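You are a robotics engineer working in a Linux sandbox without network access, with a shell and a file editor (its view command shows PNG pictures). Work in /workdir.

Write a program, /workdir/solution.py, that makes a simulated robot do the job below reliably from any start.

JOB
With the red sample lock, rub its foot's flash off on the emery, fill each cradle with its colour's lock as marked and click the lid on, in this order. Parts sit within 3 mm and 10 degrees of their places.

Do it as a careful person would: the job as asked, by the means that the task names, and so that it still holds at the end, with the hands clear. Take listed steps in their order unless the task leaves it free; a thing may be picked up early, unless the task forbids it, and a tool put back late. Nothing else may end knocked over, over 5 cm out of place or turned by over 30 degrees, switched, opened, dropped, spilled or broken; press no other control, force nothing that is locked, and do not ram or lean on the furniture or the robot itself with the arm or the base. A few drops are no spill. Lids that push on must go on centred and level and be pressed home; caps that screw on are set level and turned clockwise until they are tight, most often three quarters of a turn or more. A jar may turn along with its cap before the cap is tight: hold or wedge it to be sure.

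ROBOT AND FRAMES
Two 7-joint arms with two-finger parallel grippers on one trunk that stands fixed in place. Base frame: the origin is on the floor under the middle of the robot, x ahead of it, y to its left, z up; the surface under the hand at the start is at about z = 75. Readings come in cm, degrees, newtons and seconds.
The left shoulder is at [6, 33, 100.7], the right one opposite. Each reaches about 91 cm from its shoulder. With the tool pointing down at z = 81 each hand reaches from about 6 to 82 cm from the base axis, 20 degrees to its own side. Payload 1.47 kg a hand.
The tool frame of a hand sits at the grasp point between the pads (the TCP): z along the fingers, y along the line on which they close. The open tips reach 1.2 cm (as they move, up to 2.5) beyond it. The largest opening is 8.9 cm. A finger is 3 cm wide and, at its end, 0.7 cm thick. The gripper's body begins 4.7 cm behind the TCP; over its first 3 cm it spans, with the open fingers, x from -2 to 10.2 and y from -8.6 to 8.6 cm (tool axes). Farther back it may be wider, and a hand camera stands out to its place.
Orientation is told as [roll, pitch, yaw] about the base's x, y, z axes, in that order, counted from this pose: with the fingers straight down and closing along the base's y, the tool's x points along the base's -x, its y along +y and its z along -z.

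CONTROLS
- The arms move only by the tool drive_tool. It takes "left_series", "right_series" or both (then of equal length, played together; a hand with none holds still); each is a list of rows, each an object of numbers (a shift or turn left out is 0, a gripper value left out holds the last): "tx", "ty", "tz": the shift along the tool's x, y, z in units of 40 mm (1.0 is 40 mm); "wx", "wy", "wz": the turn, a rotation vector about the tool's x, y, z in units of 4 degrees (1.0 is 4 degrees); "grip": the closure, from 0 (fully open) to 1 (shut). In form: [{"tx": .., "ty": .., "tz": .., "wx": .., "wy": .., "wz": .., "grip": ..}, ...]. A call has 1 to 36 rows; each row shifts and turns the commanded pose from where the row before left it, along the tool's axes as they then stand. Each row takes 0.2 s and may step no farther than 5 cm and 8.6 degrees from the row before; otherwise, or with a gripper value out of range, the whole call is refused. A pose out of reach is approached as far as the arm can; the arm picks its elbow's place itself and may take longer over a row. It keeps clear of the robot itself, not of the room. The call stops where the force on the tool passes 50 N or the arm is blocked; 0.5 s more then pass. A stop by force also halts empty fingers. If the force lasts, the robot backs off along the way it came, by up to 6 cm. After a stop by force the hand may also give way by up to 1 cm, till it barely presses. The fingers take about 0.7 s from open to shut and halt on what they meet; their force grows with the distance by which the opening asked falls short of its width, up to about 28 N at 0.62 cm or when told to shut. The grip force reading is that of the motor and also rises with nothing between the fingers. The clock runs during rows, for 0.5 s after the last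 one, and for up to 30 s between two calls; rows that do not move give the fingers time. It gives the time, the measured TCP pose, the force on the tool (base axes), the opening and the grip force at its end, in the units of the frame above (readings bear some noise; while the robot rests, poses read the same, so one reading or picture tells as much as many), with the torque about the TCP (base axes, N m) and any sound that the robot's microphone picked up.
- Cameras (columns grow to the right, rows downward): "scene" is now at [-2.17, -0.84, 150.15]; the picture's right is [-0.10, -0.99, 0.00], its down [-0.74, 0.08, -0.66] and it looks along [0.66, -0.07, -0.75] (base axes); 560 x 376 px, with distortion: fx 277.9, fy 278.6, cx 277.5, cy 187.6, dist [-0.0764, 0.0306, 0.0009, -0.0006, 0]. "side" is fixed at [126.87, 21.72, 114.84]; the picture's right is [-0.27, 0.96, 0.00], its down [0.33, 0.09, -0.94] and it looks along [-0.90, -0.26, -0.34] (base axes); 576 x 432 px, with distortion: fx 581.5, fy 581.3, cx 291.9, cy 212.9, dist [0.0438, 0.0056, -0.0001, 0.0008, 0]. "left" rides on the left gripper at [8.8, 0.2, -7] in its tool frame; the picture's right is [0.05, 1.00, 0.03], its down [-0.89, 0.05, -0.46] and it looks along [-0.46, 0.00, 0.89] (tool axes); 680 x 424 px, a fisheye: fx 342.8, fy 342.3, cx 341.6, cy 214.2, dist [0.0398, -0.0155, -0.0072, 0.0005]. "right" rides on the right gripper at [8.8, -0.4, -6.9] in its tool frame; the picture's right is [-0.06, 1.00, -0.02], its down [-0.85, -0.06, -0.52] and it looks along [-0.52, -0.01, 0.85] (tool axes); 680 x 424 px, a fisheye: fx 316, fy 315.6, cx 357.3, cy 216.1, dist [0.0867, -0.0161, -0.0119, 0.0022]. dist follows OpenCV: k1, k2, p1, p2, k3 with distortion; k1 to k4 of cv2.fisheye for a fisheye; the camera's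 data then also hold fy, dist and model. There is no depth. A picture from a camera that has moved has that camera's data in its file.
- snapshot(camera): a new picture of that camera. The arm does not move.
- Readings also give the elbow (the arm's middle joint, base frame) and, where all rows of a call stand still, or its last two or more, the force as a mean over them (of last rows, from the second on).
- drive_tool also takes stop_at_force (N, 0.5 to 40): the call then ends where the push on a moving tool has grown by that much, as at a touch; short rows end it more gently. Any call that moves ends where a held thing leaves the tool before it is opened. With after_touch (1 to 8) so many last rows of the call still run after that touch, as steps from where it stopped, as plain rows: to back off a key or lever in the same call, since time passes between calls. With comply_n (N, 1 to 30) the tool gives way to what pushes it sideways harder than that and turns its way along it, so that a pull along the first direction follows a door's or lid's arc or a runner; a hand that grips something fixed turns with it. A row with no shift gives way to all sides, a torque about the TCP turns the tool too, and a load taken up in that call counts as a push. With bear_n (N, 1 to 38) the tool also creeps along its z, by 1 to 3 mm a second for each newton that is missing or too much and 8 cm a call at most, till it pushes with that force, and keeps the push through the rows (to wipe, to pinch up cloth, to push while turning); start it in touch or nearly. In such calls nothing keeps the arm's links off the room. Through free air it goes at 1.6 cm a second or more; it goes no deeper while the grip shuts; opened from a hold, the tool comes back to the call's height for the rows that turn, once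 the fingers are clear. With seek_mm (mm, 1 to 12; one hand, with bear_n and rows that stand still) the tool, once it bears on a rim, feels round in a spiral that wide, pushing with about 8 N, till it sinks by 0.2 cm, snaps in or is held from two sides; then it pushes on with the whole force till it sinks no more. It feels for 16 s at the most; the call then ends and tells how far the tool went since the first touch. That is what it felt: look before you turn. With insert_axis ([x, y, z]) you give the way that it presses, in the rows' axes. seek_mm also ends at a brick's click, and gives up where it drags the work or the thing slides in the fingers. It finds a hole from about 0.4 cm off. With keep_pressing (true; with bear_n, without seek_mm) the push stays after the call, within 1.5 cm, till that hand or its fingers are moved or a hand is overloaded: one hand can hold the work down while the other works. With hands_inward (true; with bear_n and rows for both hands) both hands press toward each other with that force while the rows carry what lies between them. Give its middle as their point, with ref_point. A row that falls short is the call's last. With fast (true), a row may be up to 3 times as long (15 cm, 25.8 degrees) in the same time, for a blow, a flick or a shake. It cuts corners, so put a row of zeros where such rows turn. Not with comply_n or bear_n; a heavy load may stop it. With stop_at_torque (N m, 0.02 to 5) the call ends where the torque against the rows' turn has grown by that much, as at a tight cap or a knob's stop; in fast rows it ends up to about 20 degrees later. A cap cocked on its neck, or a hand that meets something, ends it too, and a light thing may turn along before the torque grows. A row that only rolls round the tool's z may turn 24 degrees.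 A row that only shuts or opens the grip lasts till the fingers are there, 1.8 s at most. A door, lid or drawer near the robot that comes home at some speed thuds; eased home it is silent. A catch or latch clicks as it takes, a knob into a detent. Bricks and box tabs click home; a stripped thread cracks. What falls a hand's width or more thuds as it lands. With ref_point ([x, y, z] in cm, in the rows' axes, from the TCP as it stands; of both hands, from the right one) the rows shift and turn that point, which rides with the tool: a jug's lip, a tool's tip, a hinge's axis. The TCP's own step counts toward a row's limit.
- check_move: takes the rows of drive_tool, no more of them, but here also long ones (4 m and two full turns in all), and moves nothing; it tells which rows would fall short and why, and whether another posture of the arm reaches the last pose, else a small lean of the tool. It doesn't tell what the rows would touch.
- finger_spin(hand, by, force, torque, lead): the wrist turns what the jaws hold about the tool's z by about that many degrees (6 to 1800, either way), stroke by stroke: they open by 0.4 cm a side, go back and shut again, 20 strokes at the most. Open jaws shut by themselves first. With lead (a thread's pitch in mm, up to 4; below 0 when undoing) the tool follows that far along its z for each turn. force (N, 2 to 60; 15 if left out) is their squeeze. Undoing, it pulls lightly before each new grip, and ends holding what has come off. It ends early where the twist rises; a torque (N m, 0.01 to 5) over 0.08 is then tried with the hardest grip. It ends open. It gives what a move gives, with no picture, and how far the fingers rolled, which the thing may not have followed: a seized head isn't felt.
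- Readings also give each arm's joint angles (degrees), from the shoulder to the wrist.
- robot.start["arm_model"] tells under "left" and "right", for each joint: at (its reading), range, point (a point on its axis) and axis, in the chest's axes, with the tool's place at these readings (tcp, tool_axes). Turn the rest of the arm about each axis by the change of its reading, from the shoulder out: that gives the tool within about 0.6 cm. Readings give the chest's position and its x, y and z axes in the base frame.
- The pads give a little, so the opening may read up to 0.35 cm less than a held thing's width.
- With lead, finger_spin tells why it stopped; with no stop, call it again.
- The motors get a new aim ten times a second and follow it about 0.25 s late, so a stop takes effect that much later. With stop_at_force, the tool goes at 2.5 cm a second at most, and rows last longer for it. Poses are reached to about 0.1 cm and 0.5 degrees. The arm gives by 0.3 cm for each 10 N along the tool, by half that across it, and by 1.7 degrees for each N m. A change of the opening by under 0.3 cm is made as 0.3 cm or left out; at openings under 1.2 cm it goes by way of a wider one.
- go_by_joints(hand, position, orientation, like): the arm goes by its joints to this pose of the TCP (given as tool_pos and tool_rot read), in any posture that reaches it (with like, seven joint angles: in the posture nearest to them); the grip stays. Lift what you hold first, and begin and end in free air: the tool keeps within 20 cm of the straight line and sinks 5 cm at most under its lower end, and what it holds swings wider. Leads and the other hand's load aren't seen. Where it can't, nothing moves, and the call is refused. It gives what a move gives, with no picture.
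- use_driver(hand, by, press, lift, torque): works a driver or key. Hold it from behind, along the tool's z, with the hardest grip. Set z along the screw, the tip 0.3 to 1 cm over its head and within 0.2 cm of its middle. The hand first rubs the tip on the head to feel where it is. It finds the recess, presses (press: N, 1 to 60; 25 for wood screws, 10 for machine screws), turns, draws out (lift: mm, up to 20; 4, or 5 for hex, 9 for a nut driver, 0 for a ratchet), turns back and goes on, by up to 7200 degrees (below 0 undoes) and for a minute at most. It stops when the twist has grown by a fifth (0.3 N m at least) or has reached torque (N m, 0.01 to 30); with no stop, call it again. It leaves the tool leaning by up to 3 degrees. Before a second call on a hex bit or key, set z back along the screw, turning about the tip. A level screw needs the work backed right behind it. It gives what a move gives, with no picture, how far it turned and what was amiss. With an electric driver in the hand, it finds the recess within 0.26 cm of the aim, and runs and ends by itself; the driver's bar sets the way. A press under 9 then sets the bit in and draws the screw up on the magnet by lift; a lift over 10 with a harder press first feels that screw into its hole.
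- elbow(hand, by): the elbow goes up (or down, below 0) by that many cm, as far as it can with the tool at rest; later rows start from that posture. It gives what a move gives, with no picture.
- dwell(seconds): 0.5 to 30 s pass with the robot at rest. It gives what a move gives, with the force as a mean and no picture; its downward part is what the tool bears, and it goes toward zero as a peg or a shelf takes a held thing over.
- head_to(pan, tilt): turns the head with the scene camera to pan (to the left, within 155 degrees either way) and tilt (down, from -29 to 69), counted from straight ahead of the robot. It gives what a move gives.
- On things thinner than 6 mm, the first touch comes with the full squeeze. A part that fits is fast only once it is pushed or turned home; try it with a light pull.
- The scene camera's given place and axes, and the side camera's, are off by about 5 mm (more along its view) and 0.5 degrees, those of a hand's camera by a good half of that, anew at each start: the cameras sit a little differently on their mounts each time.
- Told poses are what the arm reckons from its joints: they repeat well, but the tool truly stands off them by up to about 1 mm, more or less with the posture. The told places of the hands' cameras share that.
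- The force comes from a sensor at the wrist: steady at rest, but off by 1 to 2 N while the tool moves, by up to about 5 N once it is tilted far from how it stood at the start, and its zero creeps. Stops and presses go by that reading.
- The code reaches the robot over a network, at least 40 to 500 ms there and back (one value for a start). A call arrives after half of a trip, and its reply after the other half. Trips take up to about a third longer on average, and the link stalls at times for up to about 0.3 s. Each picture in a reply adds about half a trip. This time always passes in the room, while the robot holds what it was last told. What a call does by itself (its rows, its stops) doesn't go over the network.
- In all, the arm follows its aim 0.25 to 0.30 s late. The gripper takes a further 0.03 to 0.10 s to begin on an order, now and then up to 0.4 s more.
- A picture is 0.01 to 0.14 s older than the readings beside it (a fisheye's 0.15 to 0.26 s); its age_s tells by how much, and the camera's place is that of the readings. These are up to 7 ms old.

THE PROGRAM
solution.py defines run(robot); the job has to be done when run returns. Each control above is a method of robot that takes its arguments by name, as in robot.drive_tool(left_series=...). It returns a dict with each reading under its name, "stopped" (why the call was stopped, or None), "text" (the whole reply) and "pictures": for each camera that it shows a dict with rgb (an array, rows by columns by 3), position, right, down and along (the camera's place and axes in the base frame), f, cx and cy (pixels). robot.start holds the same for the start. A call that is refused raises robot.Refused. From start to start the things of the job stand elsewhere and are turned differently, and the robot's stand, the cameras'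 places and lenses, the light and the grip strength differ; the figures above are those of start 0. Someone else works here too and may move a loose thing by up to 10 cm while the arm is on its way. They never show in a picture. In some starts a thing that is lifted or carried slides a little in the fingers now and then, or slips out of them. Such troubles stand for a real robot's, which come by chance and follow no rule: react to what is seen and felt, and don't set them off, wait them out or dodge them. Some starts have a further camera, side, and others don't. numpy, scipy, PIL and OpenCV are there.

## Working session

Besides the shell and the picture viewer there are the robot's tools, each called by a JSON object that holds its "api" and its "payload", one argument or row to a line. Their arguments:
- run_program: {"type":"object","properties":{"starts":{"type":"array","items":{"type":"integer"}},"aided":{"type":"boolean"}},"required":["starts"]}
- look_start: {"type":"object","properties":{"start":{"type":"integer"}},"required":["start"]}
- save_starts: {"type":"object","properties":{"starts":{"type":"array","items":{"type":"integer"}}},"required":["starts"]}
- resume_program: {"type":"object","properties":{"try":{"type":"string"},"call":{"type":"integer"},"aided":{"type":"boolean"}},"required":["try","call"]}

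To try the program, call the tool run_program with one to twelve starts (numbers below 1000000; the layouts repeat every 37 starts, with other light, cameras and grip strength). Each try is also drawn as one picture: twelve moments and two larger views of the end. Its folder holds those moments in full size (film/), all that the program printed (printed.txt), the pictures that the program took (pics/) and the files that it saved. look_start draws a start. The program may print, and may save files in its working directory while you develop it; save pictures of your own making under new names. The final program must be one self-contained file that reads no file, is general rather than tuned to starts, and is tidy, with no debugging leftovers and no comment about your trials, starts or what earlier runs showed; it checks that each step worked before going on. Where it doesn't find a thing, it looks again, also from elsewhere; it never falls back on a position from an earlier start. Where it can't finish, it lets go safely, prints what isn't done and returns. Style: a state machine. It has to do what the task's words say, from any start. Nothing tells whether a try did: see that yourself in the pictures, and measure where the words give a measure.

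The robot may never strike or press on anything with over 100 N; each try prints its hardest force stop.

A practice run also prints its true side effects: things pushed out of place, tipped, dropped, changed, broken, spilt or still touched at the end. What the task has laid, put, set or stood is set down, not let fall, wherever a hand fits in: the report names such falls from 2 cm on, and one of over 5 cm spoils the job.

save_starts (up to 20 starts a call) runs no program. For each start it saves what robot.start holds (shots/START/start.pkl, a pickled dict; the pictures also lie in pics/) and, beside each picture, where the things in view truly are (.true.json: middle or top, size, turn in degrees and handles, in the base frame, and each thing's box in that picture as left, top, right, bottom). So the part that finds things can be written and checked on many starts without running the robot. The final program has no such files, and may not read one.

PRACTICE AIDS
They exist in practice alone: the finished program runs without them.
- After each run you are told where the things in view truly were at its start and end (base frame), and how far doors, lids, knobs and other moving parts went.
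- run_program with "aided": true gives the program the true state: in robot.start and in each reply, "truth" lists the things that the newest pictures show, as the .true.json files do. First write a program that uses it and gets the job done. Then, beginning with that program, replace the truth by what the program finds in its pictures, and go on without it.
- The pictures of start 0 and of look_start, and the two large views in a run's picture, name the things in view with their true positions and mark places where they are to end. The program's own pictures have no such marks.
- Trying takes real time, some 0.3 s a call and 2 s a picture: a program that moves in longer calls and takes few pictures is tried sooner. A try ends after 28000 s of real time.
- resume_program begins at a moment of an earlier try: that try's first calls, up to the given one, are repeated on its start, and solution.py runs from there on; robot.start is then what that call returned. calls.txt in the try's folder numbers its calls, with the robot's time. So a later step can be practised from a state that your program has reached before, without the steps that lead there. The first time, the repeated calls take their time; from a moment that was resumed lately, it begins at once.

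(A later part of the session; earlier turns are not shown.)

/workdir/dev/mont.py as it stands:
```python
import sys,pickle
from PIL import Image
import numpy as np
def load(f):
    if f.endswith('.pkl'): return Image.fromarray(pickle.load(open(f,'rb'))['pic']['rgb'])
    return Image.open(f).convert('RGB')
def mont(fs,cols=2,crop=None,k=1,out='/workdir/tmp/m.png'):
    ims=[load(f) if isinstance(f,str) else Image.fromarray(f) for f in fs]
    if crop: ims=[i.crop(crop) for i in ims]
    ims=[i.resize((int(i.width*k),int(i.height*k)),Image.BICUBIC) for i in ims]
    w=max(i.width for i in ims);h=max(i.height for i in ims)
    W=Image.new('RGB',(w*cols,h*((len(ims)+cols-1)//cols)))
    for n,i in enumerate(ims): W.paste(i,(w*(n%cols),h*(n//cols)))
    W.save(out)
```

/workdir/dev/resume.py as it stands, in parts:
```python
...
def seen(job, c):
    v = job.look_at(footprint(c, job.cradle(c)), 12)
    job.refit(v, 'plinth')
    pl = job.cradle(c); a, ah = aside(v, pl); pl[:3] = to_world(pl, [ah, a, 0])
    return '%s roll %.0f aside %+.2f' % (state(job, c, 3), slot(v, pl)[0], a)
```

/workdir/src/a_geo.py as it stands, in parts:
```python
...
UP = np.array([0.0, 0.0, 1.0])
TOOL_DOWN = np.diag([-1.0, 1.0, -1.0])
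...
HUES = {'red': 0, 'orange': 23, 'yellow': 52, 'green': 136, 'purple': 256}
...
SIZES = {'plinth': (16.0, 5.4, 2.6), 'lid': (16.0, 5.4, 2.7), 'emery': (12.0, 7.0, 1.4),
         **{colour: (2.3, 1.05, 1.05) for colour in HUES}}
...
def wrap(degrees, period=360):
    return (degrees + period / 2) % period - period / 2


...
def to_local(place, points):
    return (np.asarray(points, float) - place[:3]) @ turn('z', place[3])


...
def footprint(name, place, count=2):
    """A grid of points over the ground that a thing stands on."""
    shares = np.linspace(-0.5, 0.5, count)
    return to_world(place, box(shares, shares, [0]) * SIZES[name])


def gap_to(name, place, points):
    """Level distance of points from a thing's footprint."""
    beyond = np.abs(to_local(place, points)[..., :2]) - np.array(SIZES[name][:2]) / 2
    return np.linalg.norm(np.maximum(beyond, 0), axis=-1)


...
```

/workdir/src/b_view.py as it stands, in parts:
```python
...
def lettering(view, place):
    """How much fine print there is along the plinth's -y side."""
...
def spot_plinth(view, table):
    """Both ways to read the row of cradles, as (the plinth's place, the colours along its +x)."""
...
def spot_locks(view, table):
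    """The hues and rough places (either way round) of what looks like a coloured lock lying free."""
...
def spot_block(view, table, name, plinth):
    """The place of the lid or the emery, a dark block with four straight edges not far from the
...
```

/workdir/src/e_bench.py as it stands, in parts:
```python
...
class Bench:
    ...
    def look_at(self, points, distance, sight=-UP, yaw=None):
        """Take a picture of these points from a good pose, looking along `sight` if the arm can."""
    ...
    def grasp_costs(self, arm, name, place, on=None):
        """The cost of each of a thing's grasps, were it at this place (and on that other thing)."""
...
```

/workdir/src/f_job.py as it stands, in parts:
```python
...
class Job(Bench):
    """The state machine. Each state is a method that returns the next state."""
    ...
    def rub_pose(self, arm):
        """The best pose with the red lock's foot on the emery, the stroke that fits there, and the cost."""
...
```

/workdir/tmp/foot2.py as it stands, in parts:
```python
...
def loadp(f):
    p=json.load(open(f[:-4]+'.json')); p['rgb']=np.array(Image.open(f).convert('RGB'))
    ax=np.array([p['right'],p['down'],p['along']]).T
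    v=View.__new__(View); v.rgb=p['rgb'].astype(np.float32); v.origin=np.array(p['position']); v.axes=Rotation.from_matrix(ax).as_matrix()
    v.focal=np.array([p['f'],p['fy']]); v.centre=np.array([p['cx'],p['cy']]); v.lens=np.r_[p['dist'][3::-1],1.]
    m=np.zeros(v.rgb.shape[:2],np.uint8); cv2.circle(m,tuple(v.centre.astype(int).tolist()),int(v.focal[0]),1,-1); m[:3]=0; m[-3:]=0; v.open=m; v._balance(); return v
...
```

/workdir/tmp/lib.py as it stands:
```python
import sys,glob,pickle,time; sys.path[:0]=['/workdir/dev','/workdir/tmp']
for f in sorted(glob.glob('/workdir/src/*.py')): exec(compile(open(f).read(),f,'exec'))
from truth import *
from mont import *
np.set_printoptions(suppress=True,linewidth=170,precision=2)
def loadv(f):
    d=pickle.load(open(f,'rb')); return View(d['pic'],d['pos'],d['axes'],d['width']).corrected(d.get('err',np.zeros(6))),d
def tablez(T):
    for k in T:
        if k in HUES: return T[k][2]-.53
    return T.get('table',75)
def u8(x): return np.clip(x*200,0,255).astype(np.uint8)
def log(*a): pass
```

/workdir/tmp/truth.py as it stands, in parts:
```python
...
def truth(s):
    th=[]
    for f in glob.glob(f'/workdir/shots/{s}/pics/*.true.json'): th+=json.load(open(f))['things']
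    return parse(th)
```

View /workdir/runs/051_start25/pics/000_scene.png

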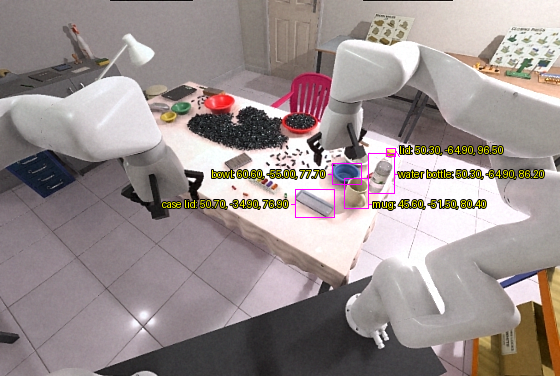

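View /workdir/tmp/feet.png

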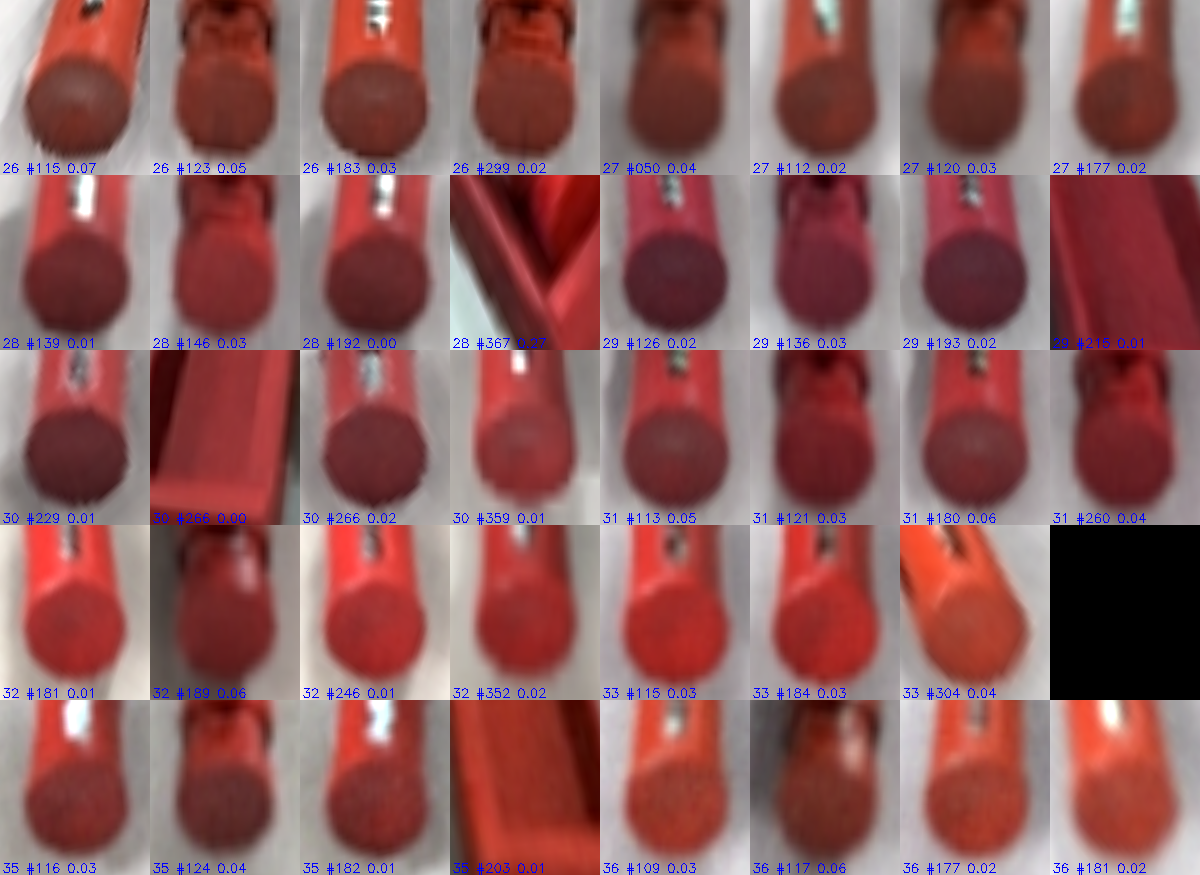

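{"api": "save_starts", "payload": {
  "starts": [25,26,27,28,29,30,31,32,33,34,35,36]
}}

```text
shots/25: start.pkl, pics/000_scene.true.json, pics/000_right.true.json, pics/000_left.true.json, pics/000_side.true.json
shots/26: start.pkl, pics/000_scene.true.json, pics/000_right.true.json, pics/000_left.true.json, pics/000_side.true.json
shots/27: start.pkl, pics/000_scene.true.json, pics/000_right.true.json, pics/000_left.true.json, pics/000_side.true.json
shots/28: start.pkl, pics/000_scene.true.json, pics/000_right.true.json, pics/000_left.true.json, pics/000_side.true.json
shots/29: start.pkl, pics/000_scene.true.json, pics/000_right.true.json, pics/000_left.true.json, pics/000_side.true.json
shots/30: start.pkl, pics/000_scene.true.json, pics/000_right.true.json, pics/000_left.true.json, pics/000_side.true.json
shots/31: start.pkl, pics/000_scene.true.json, pics/000_right.true.json, pics/000_left.true.json, pics/000_side.true.json
shots/32: start.pkl, pics/000_scene.true.json, pics/000_right.true.json, pics/000_left.true.json, pics/000_side.true.json
shots/33: start.pkl, pics/000_scene.true.json, pics/000_right.true.json, pics/000_left.true.json, pics/000_side.true.json
shots/34: start.pkl, pics/000_scene.true.json, pics/000_right.true.json, pics/000_left.true.json, pics/000_side.true.json
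shots/35: start.pkl, pics/000_scene.true.json, pics/000_right.true.json, pics/000_left.true.json, pics/000_side.true.json
shots/36: start.pkl, pics/000_scene.true.json, pics/000_right.true.json, pics/000_left.true.json, pics/000_side.true.json
```

```bash
cd /workdir && cat tmp/truth.py; cat tmp/foot2.py; cat shots/25/pics/000_scene.true.json | head -c 3000; echo; cat runs/050_start25/calls.txt | cut -c1-200 | head -50
```

```text
import json,glob,pickle,math
import numpy as np
def parse(things):
    T={}
    L=[t for t in things if t['name']=='sample lock']
    for t in things:
        n=t['name']
        if n.endswith('lock button') and n.split()[0] in('red','green','yellow','purple','orange') and L:
            l=min(L,key=lambda l:np.linalg.norm(np.array(l['centre'])-t['centre']))
            if np.linalg.norm(np.array(l['centre'])-t['centre'])<1.6: T[n.split()[0]]=np.r_[l['centre'],l['yaw']+90,l['tilt']]
        for a,b in (('case lid','lid'),('emery pad','emery'),('sample plinth','plinth'),('mug','mug'),('water bottle','bottle'),('bowl','bowl')):
            if n==a: T[b]=np.r_[t['centre'],t['yaw'],t['tilt']]
        if n in('case lid',): T['table']=t['foot_top_z'][0]
    return T
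def truth(s):
    th=[]
    for f in glob.glob(f'/workdir/shots/{s}/pics/*.true.json'): th+=json.load(open(f))['things']
    return parse(th)
exec(open('/workdir/tmp/lib.py').read())
import json,os
from PIL import Image
def loadp(f):
    p=json.load(open(f[:-4]+'.json')); p['rgb']=np.array(Image.open(f).convert('RGB'))
    ax=np.array([p['right'],p['down'],p['along']]).T
    v=View.__new__(View); v.rgb=p['rgb'].astype(np.float32); v.origin=np.array(p['position']); v.axes=Rotation.from_matrix(ax).as_matrix()
    v.focal=np.array([p['f'],p['fy']]); v.centre=np.array([p['cx'],p['cy']]); v.lens=np.r_[p['dist'][3::-1],1.]
    m=np.zeros(v.rgb.shape[:2],np.uint8); cv2.circle(m,tuple(v.centre.astype(int).tolist()),int(v.focal[0]),1,-1); m[:3]=0; m[-3:]=0; v.open=m; v._balance(); return v
if __name__=='__main__' and len(sys.argv)>2:
    rows=[]
    for a in sys.argv[2:]:
        s,z=a.split(':'); z=float(z); ims=[]
        for f in sorted(glob.glob('/workdir/runs/%s_start%s/pics/*.png'%(sys.argv[1],s))):
            if not f.endswith(('left.png','right.png')): continue
            p=json.load(open(f[:-4]+'.json'))
            if p['position'][2]-z>14 or p['along'][2]<-.92: continue
            v=loadp(f)
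            for hue,pl,l,w in colour_patches(v,z):
                if abs(wrap(hue))>11 or np.linalg.norm((pl[:3]-v.origin)[:2])<5.5 or np.linalg.norm(pl[:3]-v.origin)>19: continue
                try: pl,sup=max((fit_shape(v,lock_shape(MIXES['red']),np.r_[pl[:2],z-.525,heading(pl[:3]-v.origin)+da],(8,5,3,2)) for da in (0,-20,20,180,160,200)),key=lambda r:r[1])
                except Exception: continue
                e=to_local(pl,v.origin)
                if sup<.3 or e[0]>-5 or abs(e[1])>.6*-e[0]: continue
                ys,zs=np.meshgrid(np.arange(-.75,.75,.01),np.arange(1.6,-.15,-.01))
                rgb,_=v.sample(to_world(pl,np.dstack([np.full_like(ys,-1.15),ys,zs])))
                im=u8(rgb*1.2).copy(); cv2.putText(im,'%s #%s %.2f'%(s,os.path.basename(f)[:3],flash_left(v,pl)),(2,172),0,.42,(0,0,255),1); ims.append(im)
        print(s,len(ims)); ims=ims[-4:]; ims+=[np.zeros((175,150,3),np.uint8)]*(4-len(ims)); rows.append(np.hstack(ims))
    if len(rows)%2: rows.append(rows[0]*0)
    Image.fromarray(np.vstack([np.hstack(rows[i:i+2]) for i in range(0,len(rows),2)])).save('/workdir/tmp/feet.png')
{"time_s": 0.0, "things": [{"name": "sample lock", "centre": [70.3, -4.6, 76.0], "size": [1.1, 1.1, 1.6], "yaw": -66.0, "tilt": 90, "foot_top_z": [75.5, 76.6]}, {"name": "sample lock", "centre": [58.3, -25.0, 76.0], "size": [1.1, 1.1, 1.6], "yaw": -107.0, "tilt": 90, "foot_top_z": [75.5, 76.6]}, {"name": "sample lock", "centre": [59.0, -11.6, 76.0], "size": [1.1, 1.1, 1.6], "yaw": 116.0, "tilt": 90, "foot_top_z": [75.5, 76.6]}, {"name": "sample lock", "centre": [58.6, -5.6, 76.0], "size": [1.1, 1.1, 1.6], "yaw": 175.0, "tilt": 90, "foot_top_z": [75.5, 76.6]}, {"name": "sample lock", "centre": [64.6, -8.9, 76.0], "size": [1.1, 1.1, 1.6], "yaw": -41.0, "tilt": 90, "foot_top_z":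 [75.5, 76.6]}, {"name": "case lid", "centre": [50.7, -34.9, 76.9], "size": [16.0, 5.4, 2.7], "yaw": 34.0, "tilt": 0, "foot_top_z": [75.5, 78.2], "box": [295, 189, 334, 217]}, {"name": "mug", "centre": [45.6, -51.5, 80.4], "size": [11.9, 8.0, 9.7], "yaw": 173.0, "tilt": 0, "foot_top_z": [75.5, 85.2], "handles": [[40.2, -50.8, 81.2]], "box": [344, 178, 368, 208]}, {"name": "lid", "centre": [50.3, -64.9, 96.5], "size": [3.2, 3.2, 1.3], "yaw": 65.0, "tilt": 0, "foot_top_z": [95.9, 97.2], "box": [386, 148, 395, 156]}, {"name": "green lock button", "centre": [59.4, -25.4, 76.0], "moves": "slides", "axis": [-0.96, 0.29, 0.0], "now": -0.0, "shut_open": [0.0, 0.4]}, {"name": "water bottle", "centre": [50.3, -64.9, 86.2], "size": [6.4, 6.4, 21.3], "yaw": 65.0, "tilt": 0, "foot_top_z": [75.5, 96.8], "box": [368, 153, 394, 193]}, {"name": "purple lock button", "centre": [58.5, -6.7, 76.0], "moves": "slides", "axis": [0.09, 1.0, 0.0], "now": -0.0, "shut_open": [0.0, 0.4]}, {"name": "yellow lock button", "centre": [58.0, -12.1, 76.0], "moves": "slides", "axis": [0.9, 0.44, 0.0], "now": -0.0, "shut_open": [0.0, 0.4]}, {"name": "bowl", "centre": [60.6, -55.0, 77.7], "size": [12.9, 12.9, 4.5], "yaw": 39.0, "tilt": 0, "foot_top_z": [75.5, 80.0], "box": [332, 163, 361, 184]}]}
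1 0.9 s drive_tool
2 3.3 s go_by_joints
3 4.1 s drive_tool
4 7.0 s go_by_joints
5 8.4 s drive_tool
6 11.1 s go_by_joints
7 14.5 s drive_tool
8 14.6 s snapshot
9 16.1 s drive_tool
10 16.2 s snapshot
11 17.7 s drive_tool
12 19.9 s drive_tool
13 20.0 s snapshot
14 22.1 s drive_tool
15 22.2 s snapshot
16 24.6 s drive_tool
17 24.7 s snapshot
18 29.8 s drive_tool
19 31.0 s go_by_joints
20 31.1 s snapshot
21 32.3 s drive_tool
22 36.7 s drive_tool
23 44.0 s drive_tool
24 45.2 s drive_tool
25 46.2 s drive_tool
26 47.2 s drive_tool
27 52.9 s drive_tool
28 53.0 s snapshot
29 54.5 s drive_tool
30 56.0 s drive_tool
31 56.1 s snapshot
32 57.6 s drive_tool
33 59.2 s drive_tool
34 59.2 s snapshot
35 60.9 s drive_tool
36 62.5 s drive_tool
37 62.6 s snapshot
38 64.1 s drive_tool
39 65.6 s drive_tool
40 65.7 s snapshot
41 69.1 s drive_tool
42 71.8 s go_by_joints
```

```bash
cd /workdir && ls runs/050_start25/pics/*.png && python3 -c "
exec(open('tmp/lib.py').read())
for s in range(25,37):
    print(s,{k:v for k,v in truth(s).items() if k in ('emery','plinth','red','lid')})
from PIL import Image
fs=sorted(glob.glob('runs/050_start25/pics/*left.png'))
ims=[np.array(Image.open(f).convert('RGB')) for f in fs]
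for im,f in zip(ims,fs): cv2.putText(im,f[-12:],(5,20),0,.7,(255,255,0),2)
ims=ims[3:9]
Image.fromarray(np.vstack([np.hstack(ims[i:i+2]) for i in range(0,6,2)])).save('tmp/m.png')
"
```

```text
runs/050_start25/pics/000_left.png
runs/050_start25/pics/000_right.png
runs/050_start25/pics/000_scene.png
runs/050_start25/pics/000_side.png
runs/050_start25/pics/010_left.png
runs/050_start25/pics/012_left.png
runs/050_start25/pics/016_left.png
runs/050_start25/pics/018_left.png
runs/050_start25/pics/020_left.png
runs/050_start25/pics/024_left.png
runs/050_start25/pics/035_left.png
runs/050_start25/pics/038_left.png
runs/050_start25/pics/042_left.png
runs/050_start25/pics/045_left.png
runs/050_start25/pics/049_left.png
25 {'lid': array([ 50.7, -34.9,  76.9,  34. ,   0. ])}
26 {'lid': array([  47.7,  -13.5,   76.7, -158. ,    0. ]), 'plinth': array([  66.7,   -1.9,   76.3, -154. ,    0. ]), 'red': array([63.1,  4.5, 75.9,  4. , 90. ])}
27 {'lid': array([ 45.5, -22.4,  76.1, -90. ,   0. ]), 'red': array([59.6, 13.5, 75.3, 20. , 90. ]), 'plinth': array([ 64. ,  -7.1,  75.7, -87. ,   0. ])}
28 {'lid': array([ 53.6, -29.1,  77.2, 145. ,   0. ]), 'plinth': array([  66.5,  -15.3,   76.8, -177. ,    0. ])}
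29 {'lid': array([54.8, 17.6, 76.4,  4. ,  0. ]), 'red': array([37. , 48.7, 75.6, 35. , 90. ]), 'emery': array([  53.2,   55.6,   75.8, -138. ,    0. ]), 'plinth': array([ 51.9,  38.6,  76. , -63. ,   0. ])}
30 {'lid': array([ 46.8,  16.5,  77.1, 109. ,   0. ]), 'red': array([39.4, 52.7, 76.3, 89. , 90. ]), 'plinth': array([ 47.6,  41.9,  76.7, -49. ,   0. ])}
31 {'lid': array([ 53.3, -12.8,  76.5,  73. ,   0. ]), 'red': array([68.1, 22.5, 75.7, -8. , 90. ]), 'plinth': array([  69.4,    2.6,   76.1, -178. ,    0. ])}
32 {'lid': array([ 46.5,  -1.9,  76.6, -73. ,   0. ]), 'red': array([61.3, 27.8, 75.8, 53. , 90. ])}
33 {'lid': array([ 51.2, -28.5,  76.3, -97. ,   0. ]), 'plinth': array([  67.3,   -8.9,   75.9, -167. ,    0. ])}
34 {'lid': array([  57.3,  -32.2,   77. , -112. ,    0. ]), 'plinth': array([  71.3,  -13.4,   76.6, -151. ,    0. ])}
35 {'lid': array([ 60.9,  -7.5,  77.3, -66. ,   0. ]), 'red': array([69.6, 23.7, 76.4, 21. , 90. ]), 'emery': array([  78.3,   25.4,   76.6, -144. ,    0. ]), 'plinth': array([ 66.5,  11. ,  76.9, -79. ,   0. ])}
36 {'lid': array([  48.8,   -7. ,   75.4, -139. ,    0. ])}
```

View /workdir/tmp/m.png

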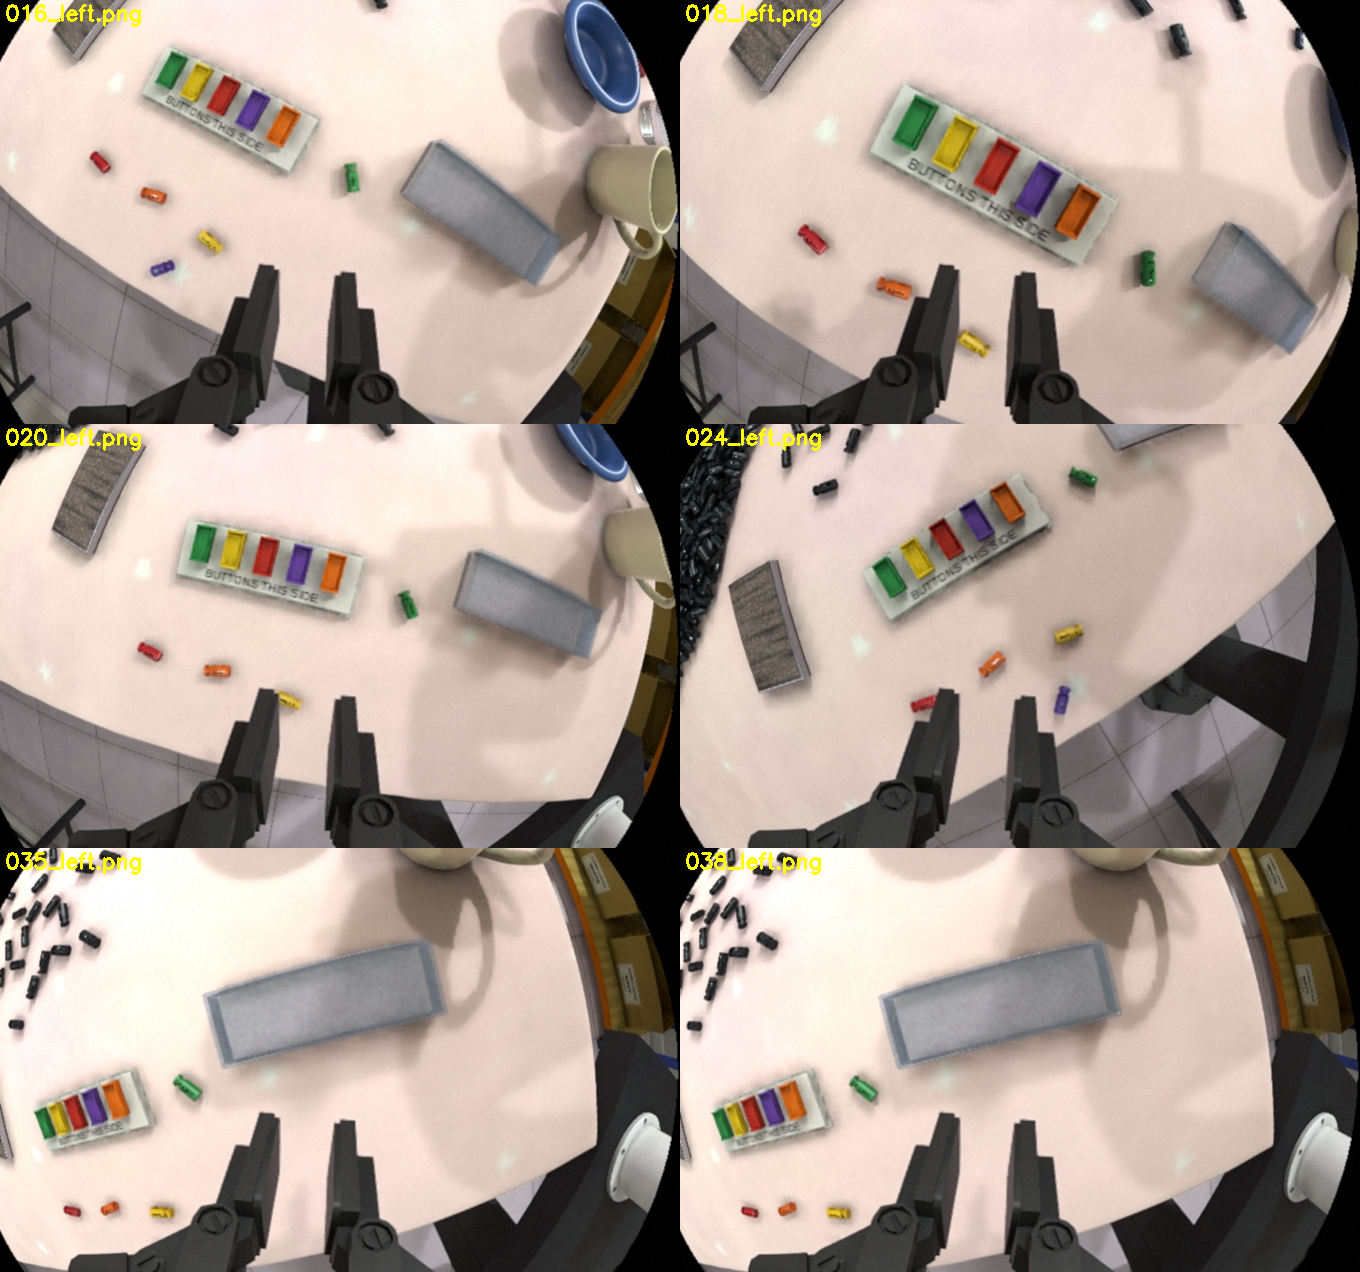

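```bash
cd /workdir && cat > tmp/s25.py <<'EOF'
import sys; sys.argv=sys.argv[:1]
exec(open('/workdir/tmp/foot2.py').read())
class R:
    class Refused(Exception): pass
r=R(); r.start=pickle.load(open('shots/25/start.pkl','rb'))
j=Job(r); j.table=75.5
v=loadp('runs/050_start25/pics/018_left.png')
rd=spot_plinth(v,75.5); print(rd)
j.places['plinth']=rd[0][0]
for n in ('020','024'):
    v=loadp(f'runs/050_start25/pics/{n}_left.png')
    for name in ('emery','lid'):
        print(n,name,spot_block(v,75.5,name,j.places['plinth']))
    print(spot_locks(v,75.5))
EOF
python3 tmp/s25.py
```

```text
[(array([ 69.61, -18.99,  75.5 ,  35.75]), ['orange', 'purple', 'red', 'yellow', 'green']), (array([  68.91,  -18.02,   75.5 , -144.25]), ['green', 'yellow', 'red', 'purple', 'orange'])]
020 emery (array([ 88.11, -10.1 ,  75.5 , 108.  ]), 0.925341010093689)
020 lid (array([ 50.9 , -34.89,  75.5 ,  36.  ]), 0.8612730503082275)
[(134.081787109375, array([ 58.57, -25.2 ,  75.5 , 163.15])), (26.465906143188477, array([ 64.78, -21.95,  75.5 , 124.84])), (253.99855041503906, array([ 67.15, -20.24,  75.5 , 124.88])), (4.771657466888428, array([ 69.52, -18.54,  75.5 , 125.1 ])), (52.98385238647461, array([  58.73,  -11.82,   75.5 , -159.59])), (21.667997360229492, array([64.95, -8.62, 75.5 , 50.49])), (357.4184265136719, array([  70.71,   -4.44,   75.5 , -151.6 ]))]
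024 emery (array([ 88.23, -10.25,  75.5 , 108.  ]), 0.9045830965042114)
024 lid (array([ 68.36, -17.71,  75.5 ,  36.  ]), 0.36413341760635376)
[(134.3796844482422, array([ 58.53, -25.28,  75.5 , 164.87])), (254.51666259765625, array([ 67.12, -20.49,  75.5 , 124.64])), (5.084412097930908, array([ 69.52, -18.78,  75.5 , 127.14])), (52.2284049987793, array([  58.76,  -11.76,   75.5 , -152.07])), (21.88654899597168, array([64.92, -8.66, 75.5 , 49.18])), (249.6468963623047, array([58.54, -5.85, 75.5 , 85.76])), (357.32672119140625, array([  70.72,   -4.43,   75.5 , -153.81]))]
```

```bash
cd /workdir && cat >> tmp/s25.py <<'EOF'
j.places.update(emery=np.r_[88.2,-10.2,75.5,108],lid=np.r_[50.9,-34.9,75.5,36],red=np.r_[70.7,-4.4,75.5,24])
for side,arm in j.arms.items():
    print(side,j.rub_pose(arm), to_local(j.places['emery'],j.rub_pose(arm)[0]))
    j.arm=arm
    arm.open_to=lambda w:None
    j.travel=lambda p,a: print('travel',p,Rotation.from_matrix(a@TOOL_DOWN).as_euler('xyz',degrees=True))
    arm.look=lambda:None
    before=j.places['emery']
    points = footprint('emery', before, 5)
    points += np.sign(points - before[:3]) * 0.8 + UP * SIZES['emery'][2] / 2
    try: j.look_at(points,23)
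    except Setback as e: print(e)
    print(j.grasp_costs(arm,'red',j.places['red'])[0])
EOF
python3 tmp/s25.py | tail -14; ls tmp/*.py | wc -l; ls tmp/*.py
```

```text
[(134.081787109375, array([ 58.57, -25.2 ,  75.5 , 163.15])), (26.465906143188477, array([ 64.78, -21.95,  75.5 , 124.84])), (253.99855041503906, array([ 67.15, -20.24,  75.5 , 124.88])), (4.771657466888428, array([ 69.52, -18.54,  75.5 , 125.1 ])), (52.98385238647461, array([  58.73,  -11.82,   75.5 , -159.59])), (21.667997360229492, array([64.95, -8.62, 75.5 , 50.49])), (357.4184265136719, array([  70.71,   -4.44,   75.5 , -151.6 ]))]
024 emery (array([ 88.23, -10.25,  75.5 , 108.  ]), 0.9045830965042114)
024 lid (array([ 68.36, -17.71,  75.5 ,  36.  ]), 0.36413341760635376)
[(134.3796844482422, array([ 58.53, -25.28,  75.5 , 164.87])), (254.51666259765625, array([ 67.12, -20.49,  75.5 , 124.64])), (5.084412097930908, array([ 69.52, -18.78,  75.5 , 127.14])), (52.2284049987793, array([  58.76,  -11.76,   75.5 , -152.07])), (21.88654899597168, array([64.92, -8.66, 75.5 , 49.18])), (249.6468963623047, array([58.54, -5.85, 75.5 , 85.76])), (357.32672119140625, array([  70.72,   -4.43,   75.5 , -153.81]))]
left (array([ 92.74, -13.67,  79.66]), array([[-0.29,  0.  , -0.96],
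       [ 0.  ,  1.  ,  0.  ],
       [ 0.96,  0.  , -0.29]]), np.float64(1.0514611186666207), np.float64(inf)) [-4.7  -3.24  4.16]
no pose gives a view
inf
right (array([86.61, -9.86, 79.66]), array([[ 0.29, -0.21,  0.94],
       [-0.06, -0.98, -0.2 ],
       [ 0.96,  0.  , -0.29]]), np.float64(2.2), np.float64(0.4156573054989371)) [0.81 1.41 4.16]
travel [ 81.17 -13.29  90.02] [   0.   20. -165.]
inf
64
tmp/blk.py
tmp/blocks.py
tmp/cal.py
tmp/calls.py
tmp/collect.py
tmp/drift.py
tmp/e1.py
tmp/e100.py
tmp/e101.py
tmp/e102.py
tmp/e103.py
tmp/e2.py
tmp/e21.py
tmp/e22.py
tmp/e23.py
tmp/e24.py
tmp/e25.py
tmp/e26.py
tmp/e99.py
tmp/ed.py
tmp/foot.py
tmp/foot2.py
tmp/hue.py
tmp/ih.py
tmp/inhand.py
tmp/lib.py
tmp/rk2.py
tmp/rk3.py
tmp/rock.py
tmp/roll.py
tmp/roll2.py
tmp/s25.py
tmp/seat.py
tmp/seat2.py
tmp/seat3.py
tmp/sh.py
tmp/sl2.py
tmp/sl3.py
tmp/sl4.py
tmp/slot.py
tmp/sum.py
tmp/sum2.py
tmp/sum3.py
tmp/summ.py
tmp/t1.py
tmp/t10.py
tmp/t2.py
tmp/t3.py
tmp/t4.py
tmp/t5.py
tmp/t6.py
tmp/t7.py
tmp/t8.py
tmp/t9.py
tmp/tblk.py
tmp/temery.py
tmp/tpl.py
tmp/treg.py
tmp/truth.py
tmp/tshift.py
tmp/v.py
tmp/v1.py
tmp/v2.py
tmp/v3.py
```

```bash
cd /workdir && cp -r src src_bak_2240 && cat tmp/ed.py && cat src/c_fit.py | head -150 && ls runs | sed 's/_start/ /' | awk '{k=$2%37; a[k]=a[k]" "$1"_"$2} END{for(k=0;k<37;k++) print k":"a[k]}' | cut -c1-200
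```

```text
def sub(f,a,b):
    s=open(f).read(); assert s.count(a)==1,(f,a,s.count(a)); open(f,'w').write(s.replace(a,b))
def between(f,a,b,new):
    s=open(f).read(); i=s.index(a); j=s.index(b,i) if b else len(s); open(f,'w').write(s[:i]+new+s[j:])
A,B,C,D,E_,F=['/workdir/src/'+n+'.py' for n in ('a_geo','b_view','c_fit','d_arm','e_bench','f_job')]
# ---------------------------------------------------------------- fitting shapes to outlines
# A shape is a list of convex parts: (corners, colour mix). A part with no mix only hides others.

def solve(misses, values, tolerance):
    """Gauss-Newton steps that give little weight to misses beyond the tolerance."""
    for _ in range(5):
        now = misses(values)
        slopes = np.transpose([misses(values + step) - now for step in np.eye(len(values)) * 1e-4]) * 1e4
        weights = 1 / np.hypot(1, now / tolerance)
        values = values - np.linalg.lstsq(slopes * weights[:, None], now * weights, rcond=None)[0]
    return values


def lock_shape(mix, place=np.zeros(4)):
    circle = turn('x', np.arange(0, 360, 18)[:, None])[:, :, 1]
    return [(to_world(place, np.vstack([circle * radius + [x, 0, LOCK_RADIUS] for x in ends])), mix)
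            for *ends, radius in LOCK_DRUMS]


def seat(index):
    """The place of a lock in this cradle, in the plinth's frame."""
    return np.array([(index - 2) * CRADLE_PITCH, CRADLE_Y, SEAT, -90])


def plinth_shape(order, filled):
    shape = []
    for index, colour in enumerate(order):
        for ys, zs in (((-1.55, 1.55), (DECK, 1.72)), ((-1.55, -1.35), (1.72, CRADLE_TOP)),
                       ((1.35, 1.55), (1.72, CRADLE_TOP))):
            shape.append((box((-0.725, 0.725), ys, zs) + seat(index)[:3] * [1, 1, 0], MIXES[colour]))
        if colour in filled:
            shape += lock_shape(None, seat(index))
    return shape


def lid_shape():
    return [(box((-0.5, 0.5), (-0.5, 0.5), (0, 1)) * SIZES['lid'], (-2.5, 0.3, 1.5))]


def emery_shape():
    return [(box((-5.85, 5.85), (-3.35, 3.35), (1.3, SIZES['emery'][2])), DARK)]


def finger_shape(width):
    """Each finger's pad, plate and rib, and the knuckle that hides their roots."""
    parts = ((1.43, (0, 0.19), (-3.5, -0.17), DARK), (1.6, (0.19, 0.69), (-3.5, -0.26), DARK),
             (0.7, (0.69, 1.43), (-3.5, -1.055), DARK), (1.6, (-0.15, 1.45), (-6, -3.2), None))
    return [(box((-half, half), side * (width / 2 + np.array(ys)), tip_length(width) + np.array(zs)), mix)
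            for side in (-1, 1) for half, ys, zs, mix in parts]


def outline(view, shape, place):
    """Points on the shape's outline (in its own frame), their outward normals in the picture, their mixes."""
    eye = to_local(place, view.origin)
    facing = Rotation.align_vectors([-eye], [UP])[0].as_matrix()

    def flat(points):
        local = (points - eye) @ facing
        return local[:, :2] / local[:, 2:] * view.focal[0]

    hulls = [ConvexHull(flat(corners)) for corners, _ in shape]
    found = []
    for (corners, mix), hull in zip(shape, hulls):
        if mix is None:
            continue
        ring = np.r_[hull.vertices, hull.vertices[0]]
        run = np.r_[0, np.cumsum(np.linalg.norm(np.diff(hull.points[ring], axis=0), axis=1))]
        marks = np.arange(1, run[-1] - 0.1, 2.0)
        points, ahead = (np.transpose([np.interp(marks + step, run, column) for column in corners[ring].T])
                         for step in (0, 0.01))
        just_outside = flat(points) + (flat(ahead) - flat(points))[:, ::-1] * [150, -150]
        free = np.ones(len(points), bool)
        for other in hulls:
            free &= (just_outside @ other.equations[:, :2].T + other.equations[:, 2]).max(1) > 0
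        along = view.project(to_world(place, ahead)) - view.project(to_world(place, points))
        normals = along[:, ::-1] * [1, -1] / np.linalg.norm(along, axis=1, keepdims=True)
        found.append(np.c_[points, normals, np.tile(mix, (len(points), 1))][free])
    return np.split(np.vstack(found), [3, 5], axis=1)


class Edges:
    """The edges that a picture has within `reach` pixels of a shape's outline."""

    def __init__(self, view, shape, place, reach):
        points, normals, mixes = outline(view, shape, place)
        pixels = view.project(to_world(place, points))
        steps = np.arange(-reach - 1, reach + 1.1, 0.5)
        across = (pixels[:, None] + normals[:, None] * steps[:, None]).astype(np.float32)
        profiles = (cv2.remap(view.rgb, across, None, cv2.INTER_LINEAR) * mixes[:, None]).sum(2)
        falls = -2 * ndimage.gaussian_filter1d(profiles, 1.4, axis=1, order=1, mode='nearest')
        peaks = falls[:, 2:-2].argmax(1) + 2
        before, top, after = (falls[np.arange(len(peaks)), peaks + step] for step in (-1, 0, 1))
        offsets = steps[peaks] + np.clip((before - after) / (before - 2 * top + after - 1e-9), -1, 1) / 4
        shown = view.shows(pixels)
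        good = shown & (top > 0.03) & (top >= before) & (top >= after)
        self.points, self.normals = points[good], normals[good]
        self.pixels = (pixels + normals * offsets[:, None])[good]
        self.expected = (normals.T * np.where(shown, 1, 0.15)) @ normals

    def misses(self, view, place):
        return ((view.project(to_world(place, self.points)) - self.pixels) * self.normals).sum(1)

    def support(self, view, place):
        """The share of the outline that the edges bear out, in the direction where it is least."""
        if len(self.points) < 15:
            return 0.0
        misses = self.misses(view, place)
        close = np.exp(-(misses - np.clip(np.median(misses), -1, 1)) ** 2)
        return linalg.eigvalsh((self.normals.T * close) @ self.normals, self.expected)[0]


def fit_shape(view, shape, place, reaches=(8, 5, 3, 2), free_height=False):
    """Refine a place; also gives the picture's support for it."""
    free = np.diag([1.0, 1.0, float(free_height), 10.0])
    for reach in reaches:
        edges = Edges(view, shape, place, reach)
        # The fifth unknown is how far blur draws all edges inward.
        step = solve(lambda step: np.r_[edges.misses(view, place + free @ step[:4]) - step[4], step],
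                     np.zeros(5), reach / 3)
        place = place + free @ step[:4]
    return place, edges.support(view, place)


def fit_lock(view, colour, rough):
    """A lock's place, the right way round, and the support for it."""
    shape = lock_shape(MIXES[colour])
    place, _ = fit_shape(view, shape, rough, (8, 5))
    return fit_shape(view, shape, place + [0, 0, 0, 180 * (necking(view, place) < 0)])


def fit_camera(views):
    """How a camera sits off its told place, from the fingers in its pictures; and the support."""
    error, origin = np.zeros(6), np.zeros(4)
    views = [view.from_tool() for view in views]
    for reach in (22, 16, 10, 6, 4, 2):
        edges = [Edges(view.corrected(error), finger_shape(view.width), origin, reach) for view in views]
        error = solve(lambda error: np.concatenate(
            [found.misses(view.corrected(error), origin) for view, found in zip(views, edges)]
            + [np.repeat(error * [0.2, 0.2, 0.2, 1, 1, 1], 100)]), error, reach / 3)
    return error, min(found.support(view.corrected(error), origin) for view, found in zip(views, edges))


0: 015_0 017_0 020_0 030_37 038_74 044_74 047_74 048_111 048_74 049_148
1: 015_1 018_1 020_1 030_38 038_75 044_75
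2: 018_2 021_2 030_39 031_39 038_76 044_76 046_76 047_39 047_76 048_39
3: 018_3 019_3 021_3 030_40 038_77 044_77 047_77
4: 002_4 004_4 005_4 006_4 007_4 008_4 009_4 010_4 011_4 012_4 013_4 014_4 017_4 021_4 030_41 031_41 038_78 044_78 047_41 047_78 048_41
5: 018_5 020_5 030_42 031_42 038_79 044_79 047_79 049_153
6: 016_6 020_6 030_43 038_80 044_80
7: 020_7 030_44 038_81 044_81 047_81
8: 016_8 020_8 021_8 030_45
9: 021_9 030_46 049_157
10: 021_10 030_47
11: 021_11 025_11 029_48 035_48 036_48 037_48 038_48 038_85 044_48 044_85 047_48
12: 016_12 021_12 032_49 033_49 034_49 035_86 048_86
13: 021_13 025_13 035_50 049_161
14: 021_14 035_51 049_162
15: 022_15 025_15 026_15 027_15 028_15 029_52 030_15 031_15 035_52
16: 016_16 022_16 025_16 032_53 033_53 049_164
17: 023_17 025_17 035_54 047_54
18: 016_18 025_18 035_55 049_166
19: 022_19 023_19 024_19 025_19 035_56 048_56
20: 023_20 025_20 032_57 033_57 034_57 049_168
21: 024_21 025_21 029_58 035_58 049_169
22: 016_22 025_22 035_59 048_59
23: 024_23 025_23 035_60 038_60 038_97 039_60 040_60 041_60 042_60 043_60 044_60 044_97 045_60 047_60 047_97 048_60
24: 025_24 035_61 049_172
25: 050_25 051_25
26: 050_26
27: 050_27
28: 050_28
29: 050_29
30: 050_30
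31: 050_31
32: 050_32
33: 050_33
34: 050_34
35: 050_35
36: 050_36
```

```bash
cd /workdir && cat > tmp/layouts.py <<'EOF'
import sys; sys.argv=sys.argv[:1]
exec(open('/workdir/tmp/foot2.py').read())
L={}
for k in range(37):
    st=pickle.load(open(f'shots/{k}/start.pkl','rb')); T=truth(k); z=tablez(T)
    head=st['pictures']['scene']; g=np.array(head['along']); c=head['position']+g*(75-head['position'][2])/g[2]
    P=None
    for d in sorted(glob.glob('runs/*_start*'),reverse=True):
        if int(d.split('start')[1])%37!=k: continue
        for f in sorted(glob.glob(d+'/*.pkl'))[:25]:
            try: p=pickle.load(open(f,'rb')).get('places',{})
            except Exception: continue
            if len(p)==8: P=p; break
        if P: break
    if P is None:
        P={}; seen=[]
        for f in sorted(glob.glob(f'runs/050_start{k}/pics/*.png')):
            if not f.endswith(('left.png','right.png')) or '000_' in f: continue
            v=loadp(f)
            if 'plinth' not in P:
                rd=spot_plinth(v,z)
                if rd: P['plinth']=max(rd,key=lambda r:lettering(v,r[0]))[0]
                else: continue
            for n in ('emery','lid'):
                if n not in P and v.origin[2]-z>15:
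                    pl,sc=spot_block(v,z,n,P['plinth'])
                    if sc>.6: P[n]=pl
            seen+=[(h,p) for h,p in spot_locks(v,z) if 0<gap_to('plinth',P['plinth'],p[:3])<30 and all(np.linalg.norm((p-o)[:2])>1.5 for _,o in seen)]
            if len(seen)>=5 and len(P)==3: break
        m=wrap(np.subtract.outer(list(HUES.values()),[h for h,_ in seen])); _,ms=linear_sum_assignment(m**2)
        for cname,i in zip(HUES,ms): P[cname]=seen[i][1]
    P=dict(P); P['centre']=np.r_[c,0]
    for n in ('mug','bowl','bottle'):
        if n in T: P[n]=T[n][:4]
    L[k]=P
    print(k,'c',c[:2],*[f"{n}{np.round(P[n][[0,1,3]]).astype(int)}" for n in ('plinth','emery','lid','red')])
pickle.dump(L,open('tmp/layouts.pkl','wb'))
EOF
python3 tmp/layouts.py
```

```text
0 c [63.95 -7.77] plinth[  76   -3 -125] emery[ 86   8 136] lid[ 54 -16  92] red[  73   15 -147]
1 c [40.   28.49] plinth[ 50  40 -81] emery[52 57  0] lid[ 38  14 123] red[43 55 57]
2 c [ 64.6  -12.97] plinth[  74   -3 -162] emery[ 83  16 144] lid[ 59 -22 104] red[  68   13 -168]
3 c [53.53 -7.49] plinth[  66   -1 -111] emery[ 80  11 148] lid[ 44 -14 168] red[  69   13 -150]
4 c [55.05 24.41] plinth[ 56  34 -42] emery[ 51  56 144] lid[ 53  10 104] red[  55   46 -140]
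5 c [45.2  22.93] plinth[ 47  40 -94] emery[ 47  54 172] lid[ 47  15 120] red[35 54 50]
6 c [47.48 23.74] plinth[ 54  31 -70] emery[ 54  52 168] lid[52  6 52] red[38 38 50]
7 c [45.08 26.93] plinth[  49   38 -134] emery[ 52  56 136] lid[ 44  11 120] red[41 56 88]
8 c [62.24 -9.21] plinth[  74  -12 -115] emery[ 89  -2 120] lid[ 52 -20 152] red[  70    7 -164]
9 c [46.36 26.4 ] plinth[ 58  35 -83] emery[54 55 24] lid[52 13 52] red[  57   46 -153]
10 c [57.98 -9.56] plinth[ 69  -1 -89] emery[83 16 96] lid[ 54 -14 108] red[66 17 49]
11 c [62.82 -1.74] plinth[  73    4 -123] emery[88 18 64] lid[ 56 -11 148] red[  72   24 -146]
12 c [56.66  0.27] plinth[  68   -2 -128] emery[ 85   8 100] lid[ 50  -9 132] red[  60   11 -160]
13 c [56.57  2.09] plinth[  66    4 -138] emery[83 16 72] lid[ 53 -14   0] red[  71   23 -147]
14 c [ 61.28 -23.03] plinth[  70  -13 -146] emery[ 84  -4 148] lid[ 53 -33  72] red[  70    7 -139]
15 c [44.78 26.13] plinth[ 50  39 -97] emery[ 49  57 176] lid[44 13 76] red[  34   52 -151]
16 c [57.47 20.11] plinth[ 59  34 -87] emery[61 54 44] lid[ 57  13 128] red[43 34 73]
17 c [45.59 34.9 ] plinth[ 48  44 -48] emery[ 54  61 172] lid[54 20 72] red[38 58 65]
18 c [57.98 -1.51] plinth[  68    4 -177] emery[ 82  16 140] lid[49 -3 36] red[ 64  23 169]
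19 c [ 58.32 -16.85] plinth[  67  -13 -125] emery[ 81  -4 152] lid[ 50 -27  28] red[  66    3 -163]
20 c [59.91 -4.81] plinth[ 71   2 -84] emery[82 21 96] lid[ 51 -16 157] red[  65   16 -161]
21 c [36.66 30.  ] plinth[ 45  38 -89] emery[ 51  52 136] lid[ 46  11 157] red[31 39 63]
22 c [52.27 25.76] plinth[  56   33 -146] emery[62 48 12] lid[ 53  14 112] red[42 39 78]
23 c [60.41  3.77] plinth[  72    3 -109] emery[ 86  16 148] lid[ 55 -15 109] red[73 23 48]
24 c [ 57.95 -24.94] plinth[  68  -14 -150] emery[ 82  -1 104] lid[ 53 -28  32] red[  71   -1 -166]
25 c [ 61.59 -23.65] plinth[  69  -18 -144] emery[ 88 -10 108] lid[ 51 -35  36] red[  71   -4 -154]
26 c [55.55 -2.7 ] plinth[  67   -2 -154] emery[ 82   8 128] lid[ 48 -13  20] red[  64    4 -174]
27 c [50.65 -3.38] plinth[ 64  -7 -87] emery[78  6 92] lid[ 46 -22  92] red[  60   13 -158]
28 c [ 60.34 -15.29] plinth[  67  -15 -177] emery[ 83  -2 112] lid[ 54 -29 144] red[ 75  -2 169]
29 c [37.13 41.88] plinth[ 52  39 -64] emery[ 53  55 124] lid[55 18  4] red[  37   49 -145]
30 c [44.96 33.12] plinth[ 48  42 -49] emery[ 51  58 156] lid[ 47  17 108] red[40 53 89]
31 c [58.55  2.85] plinth[  69    3 -178] emery[ 87  15 128] lid[ 53 -13  72] red[ 68  23 173]
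32 c [53.96  6.93] plinth[ 67  10 173] emery[ 84  20 124] lid[ 47  -2 108] red[61 28 57]
33 c [ 59.1 -16.7] plinth[  67   -9 -167] emery[ 85   0 140] lid[ 51 -28  84] red[69  8 45]
34 c [ 65.61 -20.64] plinth[ 72 -14  29] emery[ 85   0 104] lid[ 63 -33  72] red[  69    5 -152]
35 c [84.26 41.42] plinth[ 68  12 102] emery[ 78  26 128] lid[ 61  -7 116] red[  70   24 -156]
36 c [59.04  0.92] plinth[  75    0 -124] emery[ 88  13 144] lid[49 -7 44] red[66 15 50]
```

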